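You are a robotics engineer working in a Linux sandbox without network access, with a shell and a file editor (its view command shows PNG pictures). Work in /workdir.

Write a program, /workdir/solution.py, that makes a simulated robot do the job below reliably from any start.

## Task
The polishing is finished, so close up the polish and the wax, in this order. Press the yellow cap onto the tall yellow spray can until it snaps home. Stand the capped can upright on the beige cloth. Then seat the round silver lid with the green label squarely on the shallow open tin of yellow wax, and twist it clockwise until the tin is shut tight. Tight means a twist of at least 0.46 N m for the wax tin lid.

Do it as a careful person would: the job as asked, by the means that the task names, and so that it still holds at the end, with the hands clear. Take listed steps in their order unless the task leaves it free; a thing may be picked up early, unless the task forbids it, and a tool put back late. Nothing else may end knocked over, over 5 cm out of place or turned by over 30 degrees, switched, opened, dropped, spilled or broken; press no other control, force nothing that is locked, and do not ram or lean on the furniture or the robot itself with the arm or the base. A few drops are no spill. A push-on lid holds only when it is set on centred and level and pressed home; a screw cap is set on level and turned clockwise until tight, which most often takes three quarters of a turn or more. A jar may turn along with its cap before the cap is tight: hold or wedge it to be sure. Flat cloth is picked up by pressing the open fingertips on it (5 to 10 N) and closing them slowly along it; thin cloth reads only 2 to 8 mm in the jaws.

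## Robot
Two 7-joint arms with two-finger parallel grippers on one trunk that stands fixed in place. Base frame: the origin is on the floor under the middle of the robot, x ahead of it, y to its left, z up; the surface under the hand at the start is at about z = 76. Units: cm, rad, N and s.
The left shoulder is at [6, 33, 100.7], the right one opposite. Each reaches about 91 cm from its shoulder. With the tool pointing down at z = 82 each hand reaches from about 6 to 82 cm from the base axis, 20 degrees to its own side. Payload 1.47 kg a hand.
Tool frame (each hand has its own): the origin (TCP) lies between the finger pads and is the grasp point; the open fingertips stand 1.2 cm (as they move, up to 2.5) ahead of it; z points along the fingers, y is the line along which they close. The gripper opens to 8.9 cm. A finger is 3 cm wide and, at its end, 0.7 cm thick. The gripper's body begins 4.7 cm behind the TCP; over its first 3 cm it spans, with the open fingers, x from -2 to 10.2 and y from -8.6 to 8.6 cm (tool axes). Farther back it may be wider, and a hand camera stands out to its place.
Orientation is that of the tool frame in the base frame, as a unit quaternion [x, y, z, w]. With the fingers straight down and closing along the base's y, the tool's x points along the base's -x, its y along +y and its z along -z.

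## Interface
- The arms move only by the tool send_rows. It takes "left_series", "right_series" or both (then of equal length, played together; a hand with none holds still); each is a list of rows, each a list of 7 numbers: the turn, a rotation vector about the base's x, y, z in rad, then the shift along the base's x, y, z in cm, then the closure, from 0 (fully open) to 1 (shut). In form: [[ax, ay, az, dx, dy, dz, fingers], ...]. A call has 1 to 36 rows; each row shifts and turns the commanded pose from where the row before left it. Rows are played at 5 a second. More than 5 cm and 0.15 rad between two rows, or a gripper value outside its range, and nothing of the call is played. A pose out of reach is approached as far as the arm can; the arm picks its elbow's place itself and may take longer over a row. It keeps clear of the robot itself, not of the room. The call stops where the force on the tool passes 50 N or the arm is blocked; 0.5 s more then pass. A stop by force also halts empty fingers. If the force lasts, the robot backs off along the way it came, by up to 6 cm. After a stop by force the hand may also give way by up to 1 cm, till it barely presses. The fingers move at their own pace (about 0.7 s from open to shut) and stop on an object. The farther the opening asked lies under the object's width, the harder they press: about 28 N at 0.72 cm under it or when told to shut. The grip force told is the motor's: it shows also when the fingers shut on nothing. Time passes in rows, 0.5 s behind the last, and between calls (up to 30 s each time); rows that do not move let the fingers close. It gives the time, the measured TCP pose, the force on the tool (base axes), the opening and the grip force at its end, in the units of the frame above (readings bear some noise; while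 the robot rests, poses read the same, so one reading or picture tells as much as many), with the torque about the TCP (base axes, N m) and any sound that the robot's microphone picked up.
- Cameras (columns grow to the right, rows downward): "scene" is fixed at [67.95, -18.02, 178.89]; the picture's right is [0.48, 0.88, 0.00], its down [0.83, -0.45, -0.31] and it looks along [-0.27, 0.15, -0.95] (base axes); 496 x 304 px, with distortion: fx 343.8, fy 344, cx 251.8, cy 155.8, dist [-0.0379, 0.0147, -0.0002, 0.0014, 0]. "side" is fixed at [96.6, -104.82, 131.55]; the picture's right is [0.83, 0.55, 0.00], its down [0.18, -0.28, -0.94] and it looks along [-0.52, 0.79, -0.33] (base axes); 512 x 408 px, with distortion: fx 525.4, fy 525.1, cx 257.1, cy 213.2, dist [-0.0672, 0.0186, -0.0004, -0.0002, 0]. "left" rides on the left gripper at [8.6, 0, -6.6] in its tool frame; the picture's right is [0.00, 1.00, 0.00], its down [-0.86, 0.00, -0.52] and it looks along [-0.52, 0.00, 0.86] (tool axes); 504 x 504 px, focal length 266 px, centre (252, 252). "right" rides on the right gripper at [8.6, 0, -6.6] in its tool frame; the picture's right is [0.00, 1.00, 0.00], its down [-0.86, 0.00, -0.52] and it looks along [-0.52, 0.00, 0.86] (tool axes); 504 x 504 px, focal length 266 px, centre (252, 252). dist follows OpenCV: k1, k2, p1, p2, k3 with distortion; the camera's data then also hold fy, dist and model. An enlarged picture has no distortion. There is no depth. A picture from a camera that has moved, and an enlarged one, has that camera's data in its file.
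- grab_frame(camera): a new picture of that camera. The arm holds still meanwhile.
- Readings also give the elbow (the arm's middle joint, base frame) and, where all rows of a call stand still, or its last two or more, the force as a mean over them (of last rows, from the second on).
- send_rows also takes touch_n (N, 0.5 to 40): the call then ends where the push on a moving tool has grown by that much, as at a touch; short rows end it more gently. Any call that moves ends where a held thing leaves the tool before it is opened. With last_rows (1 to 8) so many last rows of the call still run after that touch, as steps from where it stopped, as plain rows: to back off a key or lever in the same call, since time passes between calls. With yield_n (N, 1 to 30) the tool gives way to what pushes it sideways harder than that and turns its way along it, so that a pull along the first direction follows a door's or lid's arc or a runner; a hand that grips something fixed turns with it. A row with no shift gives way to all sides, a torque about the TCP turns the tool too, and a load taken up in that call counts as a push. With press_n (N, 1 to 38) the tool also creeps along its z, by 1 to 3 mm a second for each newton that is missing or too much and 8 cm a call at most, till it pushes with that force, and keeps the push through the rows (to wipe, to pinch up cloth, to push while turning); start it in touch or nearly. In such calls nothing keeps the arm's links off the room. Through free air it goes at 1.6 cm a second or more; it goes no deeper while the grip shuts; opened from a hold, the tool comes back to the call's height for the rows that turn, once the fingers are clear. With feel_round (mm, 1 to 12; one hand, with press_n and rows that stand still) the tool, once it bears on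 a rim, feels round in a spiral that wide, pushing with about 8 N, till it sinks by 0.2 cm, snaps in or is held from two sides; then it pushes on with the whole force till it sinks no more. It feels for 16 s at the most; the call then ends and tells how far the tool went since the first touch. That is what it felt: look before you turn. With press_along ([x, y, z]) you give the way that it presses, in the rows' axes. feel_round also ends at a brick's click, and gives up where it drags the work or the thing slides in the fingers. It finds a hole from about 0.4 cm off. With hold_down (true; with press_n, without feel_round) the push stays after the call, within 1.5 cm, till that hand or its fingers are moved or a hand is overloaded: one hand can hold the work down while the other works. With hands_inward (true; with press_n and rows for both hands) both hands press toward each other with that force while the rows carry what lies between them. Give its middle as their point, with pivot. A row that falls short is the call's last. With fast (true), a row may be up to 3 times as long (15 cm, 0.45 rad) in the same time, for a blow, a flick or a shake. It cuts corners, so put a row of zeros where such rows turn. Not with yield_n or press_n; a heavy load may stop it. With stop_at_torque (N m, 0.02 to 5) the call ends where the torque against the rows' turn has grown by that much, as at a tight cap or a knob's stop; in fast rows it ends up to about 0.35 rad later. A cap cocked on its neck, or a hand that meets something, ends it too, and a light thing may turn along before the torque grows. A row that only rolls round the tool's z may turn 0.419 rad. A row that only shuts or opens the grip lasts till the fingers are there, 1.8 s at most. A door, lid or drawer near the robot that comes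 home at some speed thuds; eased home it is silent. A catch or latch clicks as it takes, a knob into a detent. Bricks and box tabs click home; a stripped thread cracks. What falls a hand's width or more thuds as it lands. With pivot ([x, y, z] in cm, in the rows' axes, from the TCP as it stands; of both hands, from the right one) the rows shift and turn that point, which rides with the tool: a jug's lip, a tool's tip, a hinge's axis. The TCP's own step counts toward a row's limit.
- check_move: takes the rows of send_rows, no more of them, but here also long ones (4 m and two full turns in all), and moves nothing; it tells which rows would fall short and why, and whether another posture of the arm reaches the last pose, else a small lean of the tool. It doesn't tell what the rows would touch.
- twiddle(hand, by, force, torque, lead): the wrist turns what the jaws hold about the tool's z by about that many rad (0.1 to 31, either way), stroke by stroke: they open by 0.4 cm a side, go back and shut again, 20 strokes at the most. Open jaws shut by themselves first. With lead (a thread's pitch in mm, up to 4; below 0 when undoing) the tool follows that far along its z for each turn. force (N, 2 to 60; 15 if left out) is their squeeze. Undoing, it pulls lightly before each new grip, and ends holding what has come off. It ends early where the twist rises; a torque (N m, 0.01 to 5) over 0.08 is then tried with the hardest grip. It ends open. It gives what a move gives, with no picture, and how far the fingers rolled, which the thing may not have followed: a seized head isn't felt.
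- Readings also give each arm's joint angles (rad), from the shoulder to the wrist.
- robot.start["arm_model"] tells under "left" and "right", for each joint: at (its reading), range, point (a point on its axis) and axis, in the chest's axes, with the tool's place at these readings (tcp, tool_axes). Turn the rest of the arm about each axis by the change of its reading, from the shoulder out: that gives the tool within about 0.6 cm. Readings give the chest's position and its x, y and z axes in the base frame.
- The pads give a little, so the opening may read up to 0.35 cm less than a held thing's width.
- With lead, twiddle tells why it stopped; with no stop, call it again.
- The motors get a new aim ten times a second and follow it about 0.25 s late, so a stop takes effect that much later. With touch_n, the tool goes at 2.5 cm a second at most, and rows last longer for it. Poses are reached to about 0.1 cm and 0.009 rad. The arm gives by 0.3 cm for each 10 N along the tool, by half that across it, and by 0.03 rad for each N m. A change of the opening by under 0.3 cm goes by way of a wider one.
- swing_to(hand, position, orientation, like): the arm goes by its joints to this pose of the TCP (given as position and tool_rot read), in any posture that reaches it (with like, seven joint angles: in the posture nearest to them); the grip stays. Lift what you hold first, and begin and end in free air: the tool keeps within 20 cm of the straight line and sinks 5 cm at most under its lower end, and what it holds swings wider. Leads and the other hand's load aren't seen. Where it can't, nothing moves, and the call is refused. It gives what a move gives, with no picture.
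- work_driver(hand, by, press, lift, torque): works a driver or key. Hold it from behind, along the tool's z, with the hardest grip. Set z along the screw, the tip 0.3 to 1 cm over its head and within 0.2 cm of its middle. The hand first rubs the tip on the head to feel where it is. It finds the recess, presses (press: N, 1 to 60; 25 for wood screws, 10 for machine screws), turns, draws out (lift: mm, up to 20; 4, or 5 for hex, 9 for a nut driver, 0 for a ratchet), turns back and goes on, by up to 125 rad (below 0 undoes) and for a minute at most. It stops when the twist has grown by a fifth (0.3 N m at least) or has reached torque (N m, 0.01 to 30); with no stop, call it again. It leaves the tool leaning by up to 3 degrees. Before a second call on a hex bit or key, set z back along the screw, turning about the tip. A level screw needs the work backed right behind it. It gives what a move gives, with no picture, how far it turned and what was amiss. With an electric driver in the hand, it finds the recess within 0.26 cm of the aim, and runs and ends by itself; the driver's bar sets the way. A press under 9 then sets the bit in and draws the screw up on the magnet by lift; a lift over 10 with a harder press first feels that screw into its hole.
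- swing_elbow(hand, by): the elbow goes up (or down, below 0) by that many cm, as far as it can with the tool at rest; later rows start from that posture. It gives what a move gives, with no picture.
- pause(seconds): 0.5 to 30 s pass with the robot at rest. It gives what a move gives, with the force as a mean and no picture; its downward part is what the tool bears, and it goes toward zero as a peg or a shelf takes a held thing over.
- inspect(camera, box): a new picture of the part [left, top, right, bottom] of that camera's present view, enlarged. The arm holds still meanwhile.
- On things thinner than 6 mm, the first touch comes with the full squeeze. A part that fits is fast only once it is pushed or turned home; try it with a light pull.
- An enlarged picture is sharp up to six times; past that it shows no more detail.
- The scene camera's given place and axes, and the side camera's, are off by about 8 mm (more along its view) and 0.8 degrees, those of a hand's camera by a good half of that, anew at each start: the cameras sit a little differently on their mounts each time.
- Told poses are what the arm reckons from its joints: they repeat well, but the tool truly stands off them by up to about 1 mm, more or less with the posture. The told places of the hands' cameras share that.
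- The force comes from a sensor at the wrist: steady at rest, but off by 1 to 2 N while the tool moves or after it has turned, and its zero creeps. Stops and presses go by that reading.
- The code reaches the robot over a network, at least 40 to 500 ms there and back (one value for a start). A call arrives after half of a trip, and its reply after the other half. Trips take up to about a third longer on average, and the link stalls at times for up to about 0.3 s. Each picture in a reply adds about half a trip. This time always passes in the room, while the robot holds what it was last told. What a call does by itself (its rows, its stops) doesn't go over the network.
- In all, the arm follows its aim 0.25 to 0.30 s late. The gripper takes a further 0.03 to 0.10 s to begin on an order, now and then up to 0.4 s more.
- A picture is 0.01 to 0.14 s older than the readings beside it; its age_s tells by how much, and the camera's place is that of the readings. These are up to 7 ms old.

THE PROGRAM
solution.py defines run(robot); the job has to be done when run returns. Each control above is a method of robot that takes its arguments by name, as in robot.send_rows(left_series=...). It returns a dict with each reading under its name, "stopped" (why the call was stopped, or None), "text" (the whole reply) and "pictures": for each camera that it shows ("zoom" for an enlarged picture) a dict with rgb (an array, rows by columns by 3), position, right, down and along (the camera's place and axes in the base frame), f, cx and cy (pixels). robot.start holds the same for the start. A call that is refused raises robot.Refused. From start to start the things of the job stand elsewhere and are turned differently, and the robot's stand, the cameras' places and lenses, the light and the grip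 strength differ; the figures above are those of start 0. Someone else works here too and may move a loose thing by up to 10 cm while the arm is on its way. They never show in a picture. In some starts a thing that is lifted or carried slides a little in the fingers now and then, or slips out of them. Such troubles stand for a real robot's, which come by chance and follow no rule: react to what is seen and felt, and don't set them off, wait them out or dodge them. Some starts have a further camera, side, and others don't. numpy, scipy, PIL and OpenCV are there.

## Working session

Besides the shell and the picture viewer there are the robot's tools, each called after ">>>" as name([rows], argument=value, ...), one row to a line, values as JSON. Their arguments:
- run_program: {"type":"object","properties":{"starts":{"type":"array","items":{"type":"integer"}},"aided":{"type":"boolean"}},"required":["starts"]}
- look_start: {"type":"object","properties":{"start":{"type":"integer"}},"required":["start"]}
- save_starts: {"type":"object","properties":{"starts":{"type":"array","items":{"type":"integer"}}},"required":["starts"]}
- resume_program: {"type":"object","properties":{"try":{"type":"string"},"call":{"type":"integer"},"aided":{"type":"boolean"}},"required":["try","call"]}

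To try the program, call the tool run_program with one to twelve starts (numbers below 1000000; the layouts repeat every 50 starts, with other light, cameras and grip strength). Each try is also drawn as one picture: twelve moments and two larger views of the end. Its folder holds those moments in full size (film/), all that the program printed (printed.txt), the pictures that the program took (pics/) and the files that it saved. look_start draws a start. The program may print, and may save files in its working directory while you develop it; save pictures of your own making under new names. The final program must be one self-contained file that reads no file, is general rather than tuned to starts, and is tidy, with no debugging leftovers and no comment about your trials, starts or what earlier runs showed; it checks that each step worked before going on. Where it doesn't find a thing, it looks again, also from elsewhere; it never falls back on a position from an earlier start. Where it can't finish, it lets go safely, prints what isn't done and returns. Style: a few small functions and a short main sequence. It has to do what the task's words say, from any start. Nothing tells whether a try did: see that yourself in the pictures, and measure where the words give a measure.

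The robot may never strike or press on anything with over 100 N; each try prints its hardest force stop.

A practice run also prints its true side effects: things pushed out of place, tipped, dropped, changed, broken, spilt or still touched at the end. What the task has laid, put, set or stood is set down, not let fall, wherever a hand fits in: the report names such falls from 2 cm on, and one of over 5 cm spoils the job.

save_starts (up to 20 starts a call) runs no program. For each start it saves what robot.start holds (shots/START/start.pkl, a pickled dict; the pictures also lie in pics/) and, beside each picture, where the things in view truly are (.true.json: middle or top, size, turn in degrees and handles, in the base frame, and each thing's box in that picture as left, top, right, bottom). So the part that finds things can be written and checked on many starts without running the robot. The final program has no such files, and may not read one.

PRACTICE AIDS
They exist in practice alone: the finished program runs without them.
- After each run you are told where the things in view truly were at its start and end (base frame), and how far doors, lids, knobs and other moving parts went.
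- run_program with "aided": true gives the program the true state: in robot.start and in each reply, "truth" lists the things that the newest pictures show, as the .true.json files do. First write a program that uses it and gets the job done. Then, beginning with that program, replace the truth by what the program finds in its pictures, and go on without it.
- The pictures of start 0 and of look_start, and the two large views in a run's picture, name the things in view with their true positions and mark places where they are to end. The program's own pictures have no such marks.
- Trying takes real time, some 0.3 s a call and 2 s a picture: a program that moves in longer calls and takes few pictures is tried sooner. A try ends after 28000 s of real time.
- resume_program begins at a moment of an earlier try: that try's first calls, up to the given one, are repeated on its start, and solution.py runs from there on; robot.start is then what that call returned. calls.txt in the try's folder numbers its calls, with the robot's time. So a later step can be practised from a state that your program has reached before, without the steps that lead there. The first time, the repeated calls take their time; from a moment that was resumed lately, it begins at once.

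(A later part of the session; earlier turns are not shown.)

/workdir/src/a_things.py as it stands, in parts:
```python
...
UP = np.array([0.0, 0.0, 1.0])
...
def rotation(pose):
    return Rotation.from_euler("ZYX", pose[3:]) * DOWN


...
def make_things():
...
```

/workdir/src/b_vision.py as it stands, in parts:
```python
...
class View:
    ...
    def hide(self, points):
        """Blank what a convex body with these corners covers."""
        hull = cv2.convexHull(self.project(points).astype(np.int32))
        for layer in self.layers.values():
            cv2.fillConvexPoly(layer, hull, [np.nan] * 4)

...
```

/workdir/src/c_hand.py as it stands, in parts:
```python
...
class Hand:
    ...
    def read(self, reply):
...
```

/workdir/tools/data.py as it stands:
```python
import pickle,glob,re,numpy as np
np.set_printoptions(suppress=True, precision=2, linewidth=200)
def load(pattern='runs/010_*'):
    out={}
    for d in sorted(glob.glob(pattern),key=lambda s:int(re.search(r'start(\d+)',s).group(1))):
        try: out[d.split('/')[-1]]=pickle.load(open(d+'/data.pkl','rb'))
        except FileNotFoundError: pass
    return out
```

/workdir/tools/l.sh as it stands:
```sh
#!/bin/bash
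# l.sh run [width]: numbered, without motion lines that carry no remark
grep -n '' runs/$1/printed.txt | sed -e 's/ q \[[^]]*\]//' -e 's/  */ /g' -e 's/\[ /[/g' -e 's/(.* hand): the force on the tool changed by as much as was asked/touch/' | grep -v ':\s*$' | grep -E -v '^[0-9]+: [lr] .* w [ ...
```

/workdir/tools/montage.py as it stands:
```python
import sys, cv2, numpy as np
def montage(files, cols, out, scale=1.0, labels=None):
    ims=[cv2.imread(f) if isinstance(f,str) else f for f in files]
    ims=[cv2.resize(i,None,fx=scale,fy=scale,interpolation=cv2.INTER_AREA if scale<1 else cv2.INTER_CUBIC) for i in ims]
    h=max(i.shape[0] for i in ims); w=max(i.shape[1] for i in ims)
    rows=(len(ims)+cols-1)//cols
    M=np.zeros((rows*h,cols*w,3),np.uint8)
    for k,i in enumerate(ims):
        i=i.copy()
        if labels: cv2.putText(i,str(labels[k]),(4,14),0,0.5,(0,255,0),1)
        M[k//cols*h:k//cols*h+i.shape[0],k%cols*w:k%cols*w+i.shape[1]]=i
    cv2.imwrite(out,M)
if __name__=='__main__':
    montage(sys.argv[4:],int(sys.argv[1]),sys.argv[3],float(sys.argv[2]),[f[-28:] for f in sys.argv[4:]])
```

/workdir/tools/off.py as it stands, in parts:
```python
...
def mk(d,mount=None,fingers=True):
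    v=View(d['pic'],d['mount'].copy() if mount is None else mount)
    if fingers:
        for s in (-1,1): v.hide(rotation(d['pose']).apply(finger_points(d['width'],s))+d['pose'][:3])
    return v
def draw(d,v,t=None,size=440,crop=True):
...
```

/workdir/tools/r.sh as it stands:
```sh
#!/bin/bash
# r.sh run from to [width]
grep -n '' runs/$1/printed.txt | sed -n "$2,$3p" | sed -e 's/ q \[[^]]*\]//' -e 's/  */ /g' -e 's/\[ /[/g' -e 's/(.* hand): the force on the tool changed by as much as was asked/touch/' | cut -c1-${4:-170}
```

```bash
cd /workdir && bash tools/l.sh 013_start1 170 | grep -A60 'capped can \[5[78]' | grep -v 'capped can' | head -40
```

```text
306:# spot p99 True [1.0, 0.26] cloth [58. -28. 76.3] tilt 0.0 ERR [1.4 -1. -0.5] true tilt None
308: r 733.3 [58.11 -27.51 93.76 -1.57 -0.04 -0. ] f [-0.1 0.1 -1.5] t [-0.01 0.04 0.01] w 5.63 26.8 touch_n=8 stopped in row 27 touch
323:# examine p109 True [0.62, 0.66] wax tin [31.12 8.66 77.1 ] tilt 0.0 ERR [0.02 -0.04 0. ] true tilt 0
330:# examine p114 False [0.06, 0.1] tin lid [36.01 8.29 81.6 ] tilt 0.0 ERR [0.01 -0.11 0.1 ] true tilt 43
339:# examine p121 False [0.05, 0.03] tin lid [37.25 7.25 75.81] tilt 0.0 ERR [1.25 -1.15 -5.69] true tilt 43
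351:# examine p129 False [0.09, 0.06] tin lid [35.57 7.46 82.94] tilt 0.0 ERR [-0.43 -0.94 1.44] true tilt 43
361:# examine p135 False [0.05, 0.08] tin lid [36.89 8.73 78.2 ] tilt 0.0 ERR [0.89 0.33 -3.3 ] true tilt 43
365:Setback: the tin lid is nowhere to be seen
376:# examine p142 True [0.61, 0.65] wax tin [31.12 8.66 77.1 ] tilt 0.0 ERR [0.02 -0.04 0. ] true tilt 0
383:# examine p147 False [0.06, 0.08] tin lid [35.98 8.29 81.51] tilt 0.0 ERR [-0.02 -0.11 0.01] true tilt 43
398:Setback: the tin lid is nowhere to be seen
409:# examine p163 True [0.63, 0.65] wax tin [31.11 8.66 77.1 ] tilt 0.0 ERR [0.01 -0.04 0. ] true tilt 0
416:# examine p168 False [0.04, 0.09] tin lid [35.98 8.31 81.54] tilt 0.0 ERR [-0.02 -0.09 0.04] true tilt 43
425:# examine p175 False [0.02, 0.04] tin lid [37.41 7.02 74.53] tilt 0.0 ERR [1.41 -1.38 -6.97] true tilt 43
437:# examine p183 False [0.08, 0.07] tin lid [35.6 7.36 82.82] tilt 0.0 ERR [-0.4 -1.04 1.32] true tilt 43
445:Setback: the tin lid is nowhere to be seen
456:# examine p192 True [0.66, 0.66] wax tin [31.12 8.66 77.1 ] tilt 0.0 ERR [0.02 -0.04 0. ] true tilt 0
463:# examine p197 False [0.05, 0.1] tin lid [35.95 8.32 81.75] tilt 0.0 ERR [-0.05 -0.08 0.25] true tilt 43
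472:# examine p204 False [0.02, 0.03] tin lid [37.44 6.99 74.8 ] tilt 0.0 ERR [1.44 -1.41 -6.7 ] true tilt 43
484:# examine p212 False [0.09, 0.08] tin lid [35.66 7.3 82.77] tilt 0.0 ERR [-0.34 -1.1 1.27] true tilt 43
494:# examine p218 False [0.05, 0.07] tin lid [37.04 8.72 78.27] tilt 0.0 ERR [1.04 0.32 -3.23] true tilt 43
498:Setback: the tin lid is nowhere to be seen
509:# examine p225 True [0.62, 0.66] wax tin [31.13 8.66 77.1 ] tilt 0.0 ERR [0.03 -0.04 0. ] true tilt 0
516:# examine p230 False [0.07, 0.08] tin lid [36.02 8.31 81.42] tilt 0.0 ERR [0.02 -0.09 -0.08] true tilt 43
525:# examine p237 False [0.03, 0.02] tin lid [37.28 8.56 73.9 ] tilt 0.0 ERR [1.28 0.16 -7.6 ] true tilt 43
537:# examine p245 False [0.08, 0.07] tin lid [35.59 7.38 82.86] tilt 0.0 ERR [-0.41 -1.02 1.36] true tilt 43
547:# examine p251 False [0.04, 0.08] tin lid [36.94 8.74 78.28] tilt 0.0 ERR [0.94 0.34 -3.22] true tilt 43
551:Setback: the tin lid is nowhere to be seen
562:# examine p258 True [0.64, 0.64] wax tin [31.12 8.67 77.1 ] tilt 0.0 ERR [0.02 -0.03 0. ] true tilt 0
569:# examine p263 False [0.05, 0.09] tin lid [36.01 8.31 81.68] tilt 0.0 ERR [0.01 -0.09 0.18] true tilt 43
578:# examine p270 False [0.02, 0.03] tin lid [37.44 7.07 74.46] tilt 0.0 ERR [1.44 -1.33 -7.04] true tilt 43
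590:# examine p278 False [0.09, 0.07] tin lid [35.65 7.35 82.82] tilt 0.0 ERR [-0.35 -1.05 1.32] true tilt 43
599:# examine p283 False [0.0, 0.0] tin lid [64.97 -8.68 76.48] tilt 0.0 ERR [28.97 -17.08 -5.02] true tilt 43
606:# examine p288 False [0.04, 0.1] tin lid [36.86 8.71 78.38] tilt 0.0 ERR [0.86 0.31 -3.12] true tilt 43
610:Setback: the tin lid is nowhere to be seen
```

```bash
cd /workdir && for s in 4 7; do echo == $s; grep -B5 -A22 CRASH runs/013_start$s/printed.txt | grep -E '^   [rl] |^#|in [a-z_]+$' | sed -E 's/ f \[.* q / q /; s/ +/ /g; s/File.*line//' | cut -c1-150; done; tail -3 runs/013_start4/calls.txt | cut -c1-400;  bash tools/l.sh 013_start1 200 | grep -E 'heard|left the' | head -5; grep -E '^   r' runs/013_start2/printed.txt | head -24 | sed -E 's/ f \[.* q / q /; s/ +/ /g' | cut -c1-110
```

```text
== 4
 r 130.2 [39.99 18.9 92.07 -1.57 -0. 0. ] q [ 1.07 0.56 -0.11 1.41 0.06 1.18 -0.61]
 r 131.1 [40.02 18.93 91.57 -1.57 -0. 0. ] q [ 1.07 0.56 -0.11 1.42 0.06 1.16 -0.61]
 r 132.3 [40.01 18.9 91.61 -1.57 -0. 0.01] q [ 1.07 0.56 -0.11 1.43 0.06 1.16 -0.61]
 r 133.7 [40.04 18.91 91.6 -1.57 -0. -0. ] q [ 1.07 0.56 -0.11 1.42 0.06 1.17 -0.62]
 r 135.8 [ 39.98 18.92 106.52 -1.57 0. -0. ] q [ 1.04 0.58 -0.08 0.96 0.05 1.61 -0.6 ]
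# CRASH Traceback (most recent call last):
  1009, in run
  1028, in experiment
  1023, in grips
  441, in travel
  434, in swing
  963, in call
  67, in call
== 7
 r 428.2 [50.01 8.6 84.59 -1.57 -0. 0. ] q [ 0.74 0.57 0.02 1.6 -0.02 0.96 -0.81]
 r 429.5 [50. 8.59 84.07 -1.57 -0. 0. ] q [ 0.74 0.58 0.02 1.61 -0.02 0.95 -0.81]
 r 431.4 [49.97 8.62 84.12 -1.57 -0. 0.01] q [ 0.74 0.58 0.02 1.61 -0.02 0.95 -0.8 ]
 r 433.7 [49.97 8.62 84.12 -1.57 -0. 0.01] q [ 0.74 0.58 0.02 1.61 -0.02 0.95 -0.8 ]
 r 436.8 [ 49.94 8.64 106.49 -1.57 0. -0. ] q [ 0.75 0.5 0.01 1.09 -0. 1.56 -0.81]
# CRASH Traceback (most recent call last):
  1009, in run
  1030, in experiment
  1023, in grips
  441, in travel
  434, in swing
  963, in call
  67, in call
77 132.4 s grab_frame
78 133.7 s send_rows
79 135.8 s send_rows
216: r 534.0 [34.86 22.21 100.04 -1.57 0.01 0.01] f [-1.6 -3.1 20.1] t [-0.36 0.03 -0.01] w 0.0 20.9 press_n=20 heard: snap
230: r 570.8 [34.86 22.12 93.53 -1.57 -0. -0. ] f [-0.5 -0.2 -0.3] t [0.01 -0.04 0.01] w 5.63 26.9 heard: pop
231: r 572.6 [34.86 22.12 93.53 -1.57 -0. -0. ] f [-0.2 0.1 -0.2] t [-0.03 -0.02 0. ] w 8.87 0.0 heard: snap
 r 2.9 [ 32.99 -33.96 109.97 -0.7 0. 0. ] q [ 0.12 -0.7 -0.1 2.25 -0.06 1.59 -2.4 ]
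 r 13.1 [ 38.05 9.96 110.99 -0.2 0. -0. ] q [ 0.69 0.24 0.29 1.34 -0.07 1.57 -1.97]
 r 14.8 [ 38.06 -8.15 111.02 -0.2 -0. 0. ] q [ 0.66 -0.24 0.01 1.88 0. 1.49 -2.28]
 r 17.1 [ 37.99 -24.87 111.07 -0.2 -0. -0. ] q [ 0.67 -0.52 -0.29 2.09 -0.15 1.55 -2.53]
 r 23.3 [ 38.47 -8.06 111.05 -0.2 -0. -0.01] q [ 0.67 -0.22 -0.01 1.86 -0.01 1.5 -2.28]
 r 24.8 [ 42.73 -7.09 107.52 -0.3 0. -0. ] q [ 0.64 -0.1 -0.03 1.84 -0. 1.4 -2.23]
 r 28.6 [ 39.49 -9.9 102.51 -1.6 -0. -0. ] q [ 0.63 -0.24 -0.02 2.12 -0.01 1.26 -0.94]
 r 31.9 [ 49.51 -7.91 102.54 -3.1 -0. -0. ] q [0.52 0.08 0. 1.77 0. 1.29 0.48]
 r 34.8 [ 39.18 -8.03 102.51 1.88 0. -0.01] q [ 0.52 -0.22 0.11 2.1 0.02 1.25 1.89]
 r 36.3 [ 39.15 -8.03 106.49 1.88 0. -0. ] q [ 0.52 -0.22 0.11 1.99 0.02 1.37 1.89]
 r 41.5 [ 32.15 8.34 110.97 -0.2 0.01 -0. ] q [ 1.08 0.05 -0.07 1.57 0.01 1.52 -1.94]
 r 43.5 [ 37.07 8.94 107.48 -0.3 0. -0. ] q [ 1.02 0.15 -0.1 1.54 0.02 1.45 -1.92]
 r 46.5 [ 33.84 6.24 102.51 -1.6 -0. -0. ] q [ 1.05 0.01 -0.1 1.86 0. 1.27 -0.59]
 r 49.6 [ 43.87 8.17 102.52 -3.11 -0. -0. ] q [ 1.05 0.29 -0.27 1.51 0.09 1.35 0.73]
 r 52.5 [ 33.55 8.09 102.5 1.88 0. -0. ] q [ 1.24 0.06 -0.26 1.81 0.01 1.27 2.23]
 r 54.1 [ 33.5 8.04 106.53 1.89 0. -0. ] q [ 1.23 0.05 -0.25 1.7 0.01 1.39 2.23]
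 r 60.1 [ 33.03 -34.01 109.99 -0.7 0. 0. ] q [ 0.12 -0.7 -0.1 2.25 -0.06 1.58 -2.4 ]
 r 107.3 [ 25.95 23.14 111. -0.2 -0. 0. ] q [ 1.23 0.51 0. 0.93 -0.01 1.7 -1.71]
 r 110.8 [ 29.98 24.15 107.57 -0.3 0. -0. ] q [ 1.18 0.6 -0.01 0.89 0.01 1.65 -1.67]
 r 113.9 [ 26.82 21.46 102.56 -1.6 -0. -0. ] q [ 1.32 0.38 -0.15 1.38 0.06 1.38 -0.37]
 r 117.0 [ 36.82 23.39 102.49 -3.11 -0. -0. ] q [ 1.25 0.68 -0.34 0.94 0.22 1.55 0.94]
 r 119.9 [ 26.6 23.23 102.5 1.88 0. 0. ] q [ 1.62 0.5 -0.58 1.28 0.27 1.44 2.33]
 r 121.5 [ 26.51 23.27 106.48 1.88 0. 0. ] q [ 1.59 0.52 -0.57 1.13 0.27 1.56 2.33]
 r 125.5 [ 32.8 23.27 106.5 -1.57 -0. 0. ] q [ 1.16 0.6 -0.07 0.92 0.03 1.62 -0.46]
```

```bash
cd /workdir && grep -c -E 'heard: .*pop' runs/*/printed.txt | grep -v ':0'; bash tools/r.sh 013_start1 208 232 150;  bash tools/l.sh 013_start2 170 | grep -B6 heard; cat > /tmp/g.py <<'E'
exec(open('tools/off.py').read())
for r in ('013_start1','013_start2'):
    D=pickle.load(open(f'runs/{r}/data.pkl','rb'))
    for i,d in enumerate(D):
        T=d['truth']
        if 70<i<106 and (d['held'] or d['tag']!='examine') and T['lid']['centre'][2]>90:
            print(r,i,d['tag'],d.get('slip') and np.array(d['slip']),T['lid']['centre'],T['lid']['tilt'],T['furniture polish can']['centre'],T['furniture polish can']['tilt'])
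print(T['lid'])
E
python3 /tmp/g.py
```

```text
runs/010_start2/printed.txt:1
runs/013_start1/printed.txt:1
208:# check_grasp p70 [0.42, 0.75] [-0.34 -0. 0.64 0. 0. -1. ] yellow cap [34.81 21.94 100.03] tilt 0.1 ERR [0.01 -0.36 -0.57] true tilt 0
209:# spot p70 True [0.21, 0.24] spray can [34.81 21.99 85.75] tilt 0.0 ERR [0.01 -0.01 0.05] true tilt 0
210: r 517.8 [34.75 22.42 100.68 -1.57 0. -0. ] f [-0.2 -0.1 -0.1] t [0.02 -0.02 0. ] w 5.68 27.2
211: r 522.7 [34.76 22.4 95.26 -1.57 0. 0. ] f [0. -0.7 1.1] t [-0.07 -0.02 0.01] w 5.68 26.4 touch_n=4 stopped in row 21 touch
212: r 524.1 [34.77 22.51 95.24 -1.57 0. -0. ] f [0. -0.3 -0.3] t [0.04 0. 0.01] w 8.87 0.0
213: r 527.3 [34.72 22.1 101.26 -1.57 0. -0. ] f [0.1 0. -0.1] t [0. 0.02 -0.01] w 8.87 0.0 touch_n=8
214: r 528.9 [34.81 22.07 101.23 -1.57 0. -0. ] f [-0.1 0.1 -0.2] t [-0.01 -0.01 -0.01] w 0.0 21.7
215: r 530.8 [34.8 22.1 100.19 -1.57 0. 0. ] f [-0.1 -0.3 1.1] t [0.02 0.02 0. ] w 0.0 21.3 touch_n=3 stopped in row 6 touch
216: r 534.0 [34.86 22.21 100.04 -1.57 0.01 0.01] f [-1.6 -3.1 20.1] t [-0.36 0.03 -0.01] w 0.0 20.9 press_n=20 heard: snap
217: r 535.8 [34.8 22.09 100.92 -1.57 0. -0. ] f [0.1 0. 0.1] t [0. 0.01 0. ] w 0.0 22.1
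218: r 537.4 [34.81 22.08 100.9 -1.57 0. -0. ] f [0. 0. 0.2] t [0.01 0. 0. ] w 8.87 0.0
219: r 539.0 [34.81 22.04 106.53 -1.57 0. -0. ] f [0.1 -0.2 0.3] t [0.04 0.01 -0.01] w 8.87 0.1
220: r 541.4 [27.85 21.99 110.97 -0.2 0. 0. ] f [0.3 0.4 0.5] t [-0.06 0.06 0.03] w 8.87 0.1
221: r 546.0 [32.04 22.81 107.53 -0.3 0. -0. ] f [0. 0.4 0.7] t [-0.06 -0.01 0.02] w 8.87 0.1
222: r 549.2 [28.85 20.05 102.42 -1.6 -0. -0. ] f [0.5 0.3 0.2] t [-0.05 0.07 0. ] w 8.87 0.0
223: r 552.7 [38.91 22.03 102.5 -3.1 -0. 0. ] f [0.3 -0.7 0.3] t [0.12 0.03 -0.01] w 8.87 0.0
224: r 555.9 [28.53 21.99 102.46 1.88 0. -0. ] f [0.4 -0.1 0.1] t [0.03 0.06 0. ] w 8.87 0.1
225:# examine p75 True [0.37, 0.38] capped can [34.82 21.99 86.8 ] tilt 0.0 ERR [0.02 -0.11 1.1 ] true tilt 0
226: r 557.7 [28.54 21.96 106.43 1.88 0. -0. ] f [0.2 0. 0.2] t [0.01 0.04 0. ] w 8.87 0.1
227: r 561.8 [34.82 22.05 106.49 -1.57 -0. -0. ] f [0.3 0. 0.3] t [0.01 0.05 -0.01] w 8.87 0.0
228: r 567.8 [34.86 22.11 93.95 -1.57 -0. -0. ] f [0. 0.2 -0.2] t [-0.03 0. 0.01] w 8.87 0.0 touch_n=8
229: r 568.8 [34.88 22.12 93.49 -1.57 -0. -0. ] f [-0.3 0. -0.3] t [-0.02 -0.04 0. ] w 8.87 0.0
230: r 570.8 [34.86 22.12 93.53 -1.57 -0. -0. ] f [-0.5 -0.2 -0.3] t [0.01 -0.04 0.01] w 5.63 26.9 heard: pop
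231: r 572.6 [34.86 22.12 93.53 -1.57 -0. -0. ] f [-0.2 0.1 -0.2] t [-0.03 -0.02 0. ] w 8.87 0.0 heard: snap
232: r 574.1 [34.69 23. 95.1 -1.57 -0. 0.01] f [0.3 0.1 0. ] t [-0.01 0.04 -0.01] w 8.87 0.1 touch_n=8
188:# spot p68 True [0.72, 0.77] yellow cap [35.99 -20.15 78.6 ] tilt 0.0 ERR [-0.01 -0.05 0. ] true tilt 0
194:# check_grasp p69 [0.71, 0.77] [0.05 0. 0.07 0. -0. -1. ] yellow cap [31.57 1.49 83.72] tilt 0.3 ERR [-0.03 -0.01 0.02] true tilt 0
196:# check_grasp p70 [0.61, 0.77] [-0.02 -0. 0.09 0. -0. -1. ] yellow cap [32.71 23.18 100.02] tilt 0.3 ERR [0.01 -0.12 0.02] true tilt 0
197:# spot p70 True [0.29, 0.28] spray can [32.74 23.24 85.75] tilt 0.0 ERR [-0.06 -0.06 0.05] true tilt 0
199: r 438.9 [32.75 23.22 95.14 -1.57 0. -0.01] f [-0.2 -0.3 0.6] t [0.05 -0.03 0. ] w 5.68 21.3 touch_n=4 stopped in row 18 touch
203: r 447.5 [32.75 23.24 100.12 -1.57 -0. 0. ] f [-0.1 -0.2 0.8] t [0.02 -0.01 0. ] w 0.0 15.1 touch_n=3 stopped in row 8 touch
204: r 450.6 [32.79 23.28 99.99 -1.57 0.01 0.01] f [-1.6 -3.2 20.1] t [-0.25 0.04 0. ] w 0.0 15.0 press_n=20 heard: snap
013_start1 71 tour None [34.8, 22.1, 95.0] 0 [34.8, 22.1, 85.7] 0
013_start1 76 experiment [0 0 0] [34.8, 22.1, 95.0] 0 [34.8, 22.1, 85.8] 0
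013_start1 77 experiment [-0.94  1.29 -0.01] [34.7, 22.1, 94.9] 0 [34.7, 22.1, 85.8] 0
013_start1 78 experiment [-0.78  2.07 -0.  ] [34.7, 22.1, 94.9] 0 [34.8, 22.1, 85.8] 0
013_start1 79 experiment [ 0.71  0.17 -0.07] [34.7, 22.0, 94.9] 0 [34.8, 22.0, 85.8] 0
013_start1 80 experiment [1.06 0.59 0.  ] [34.7, 22.1, 94.9] 0 [34.8, 22.0, 85.8] 0
013_start1 81 experiment [-0.58  1.07 -0.06] [34.7, 22.1, 94.9] 0 [34.8, 22.1, 85.8] 0
013_start1 82 experiment [-0.84  0.94  0.  ] [34.7, 22.0, 94.9] 0 [34.8, 22.0, 85.8] 0
013_start1 83 tour None [39.6, 22.2, 94.9] 0 [39.6, 22.2, 85.7] 0
013_start1 84 tour None [39.6, 22.2, 94.9] 0 [39.6, 22.2, 85.7] 0
013_start1 89 pick None [39.6, 22.2, 94.9] 0 [39.6, 22.2, 85.7] 0
013_start1 90 carry None [37.1, 21.1, 96.6] 1 [37.0, 21.1, 87.4] 1
013_start1 91 tour None [37.0, 21.2, 94.9] 0 [37.0, 21.1, 85.7] 0
013_start1 96 pick None [37.0, 21.2, 94.9] 0 [37.0, 21.1, 85.7] 0
013_start1 97 carry None [48.4, -1.5, 96.7] 0 [48.4, -1.5, 87.5] 0
013_start1 98 carry None [57.9, -14.0, 100.5] 1 [58.0, -14.1, 91.3] 1
013_start1 99 carry None [58.0, -27.7, 102.4] 2 [58.1, -28.0, 93.2] 2
013_start1 100 tour None [58.0, -27.7, 95.1] 1 [58.1, -27.9, 85.9] 1
013_start1 105 tour None [58.0, -27.7, 95.1] 1 [58.1, -27.9, 85.9] 1
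013_start2 71 tour None [32.8, 23.3, 95.0] 0 [32.8, 23.3, 85.7] 0
013_start2 76 experiment [0 0 0] [32.8, 23.3, 95.0] 0 [32.8, 23.3, 85.7] 0
013_start2 77 experiment [0.13 0.53 0.05] [32.8, 23.3, 95.0] 0 [32.8, 23.3, 85.8] 0
013_start2 78 experiment [ 0.33  1.02 -0.  ] [32.8, 23.3, 95.0] 0 [32.8, 23.3, 85.8] 0
013_start2 79 experiment [0.88 0.27 0.13] [32.8, 23.3, 95.0] 0 [32.8, 23.3, 85.8] 0
013_start2 80 experiment [-0.85  2.19  0.  ] [32.7, 23.3, 95.0] 0 [32.8, 23.3, 85.8] 0
013_start2 81 experiment [-0.19  1.88  0.11] [32.8, 23.3, 95.0] 0 [32.8, 23.3, 85.8] 0
013_start2 82 experiment [-0.13  0.84 -0.  ] [32.8, 23.3, 95.0] 0 [32.8, 23.3, 85.8] 0
013_start2 83 tour None [32.8, 23.3, 95.0] 0 [32.8, 23.3, 85.7] 0
013_start2 84 tour None [32.8, 23.3, 95.0] 0 [32.8, 23.3, 85.7] 0
013_start2 89 pick None [32.8, 23.3, 95.0] 0 [32.8, 23.3, 85.7] 0
013_start2 90 carry None [31.1, 4.1, 96.2] 0 [31.1, 4.1, 87.0] 0
013_start2 91 carry None [37.9, -15.0, 96.8] 0 [37.9, -15.0, 87.6] 0
013_start2 92 carry None [58.1, -28.1, 101.8] 0 [58.0, -28.1, 92.5] 0
013_start2 93 tour None [57.5, -27.2, 95.1] 1 [57.5, -27.4, 85.9] 1
013_start2 98 tour None [57.5, -27.2, 95.1] 1 [57.5, -27.4, 85.9] 1
013_start2 103 tour None [57.5, -27.2, 95.1] 1 [57.5, -27.4, 85.9] 1
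{'name': 'lid', 'centre': [57.5, -27.2, 95.1], 'size': [5.7, 5.7, 5.2], 'yaw': -90.0, 'tilt': 1, 'foot_top_z': [92.5, 97.8]}
```

```bash
cd /workdir && nproc && cat > tools/gdata.py <<'E'
exec(open('tools/off.py').read())
N={'spray can':'furniture polish can','capped can':'furniture polish can','yellow cap':'lid','tin lid':'wax tin lid'}
def cases():
    out=[]
    for r in sorted(glob.glob('runs/01[1-9]_*')):
        try: D=pickle.load(open(r+'/data.pkl','rb'))
        except Exception: continue
        for i,d in enumerate(D):
            if not d.get('held') or N[d['held'][0]] not in d['truth']: continue
            name=d['held'][0]; o=d['truth'][N[name]]; R=rotation(d['pose'])
            c=np.array(o['centre'],float)+(1.1*UP if name=='capped can' else 0)
            off=R.inv().apply(c-d['pose'][:3])
            if np.linalg.norm(off)>10: continue
            ax=R.inv().apply(UP); turn=np.degrees(np.arctan2(ax[0],-ax[2]))
            out.append(dict(id=f"{r[5:8]}s{r.split('start')[1]}p{i}",d=d,name=name,off=off,turn=turn,tilt=o['tilt']))
    return out
if __name__=='__main__':
    C=cases(); pickle.dump(C,open('view/gcases.pkl','wb')); print(len(C))
E
python3 tools/gdata.py; cat > /tmp/g.py <<'E'
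exec(open('tools/off.py').read())
C=pickle.load(open('view/gcases.pkl','rb'))
T={t.name:t for t in make_things()}
ims=[];lab=[]
for name in T:
    cs=[c for c in C if c['name']==name and c['id'].startswith('013s2')][:6]
    for c in cs:
        d=c['d']; v=mk(d); R=rotation(d['pose'])
        v.hide(R.apply(list(product((0, 3.9), (-8, 8), (-8, -4.4)))) + d['pose'][:3])
        t=replace(T[name],centre=R.apply(c['off'])+d['pose'][:3],axis=UP)
        ims.append(draw(d,v,t,504,crop=False)[120:,85:420]); lab.append(f"{c['off'][[0,2]]} {c['turn']:.0f} {c['tilt']}")
montage(ims,6,'view/inhand.png',1.0,lab)
E
python3 /tmp/g.py
```

```text
2
139
```

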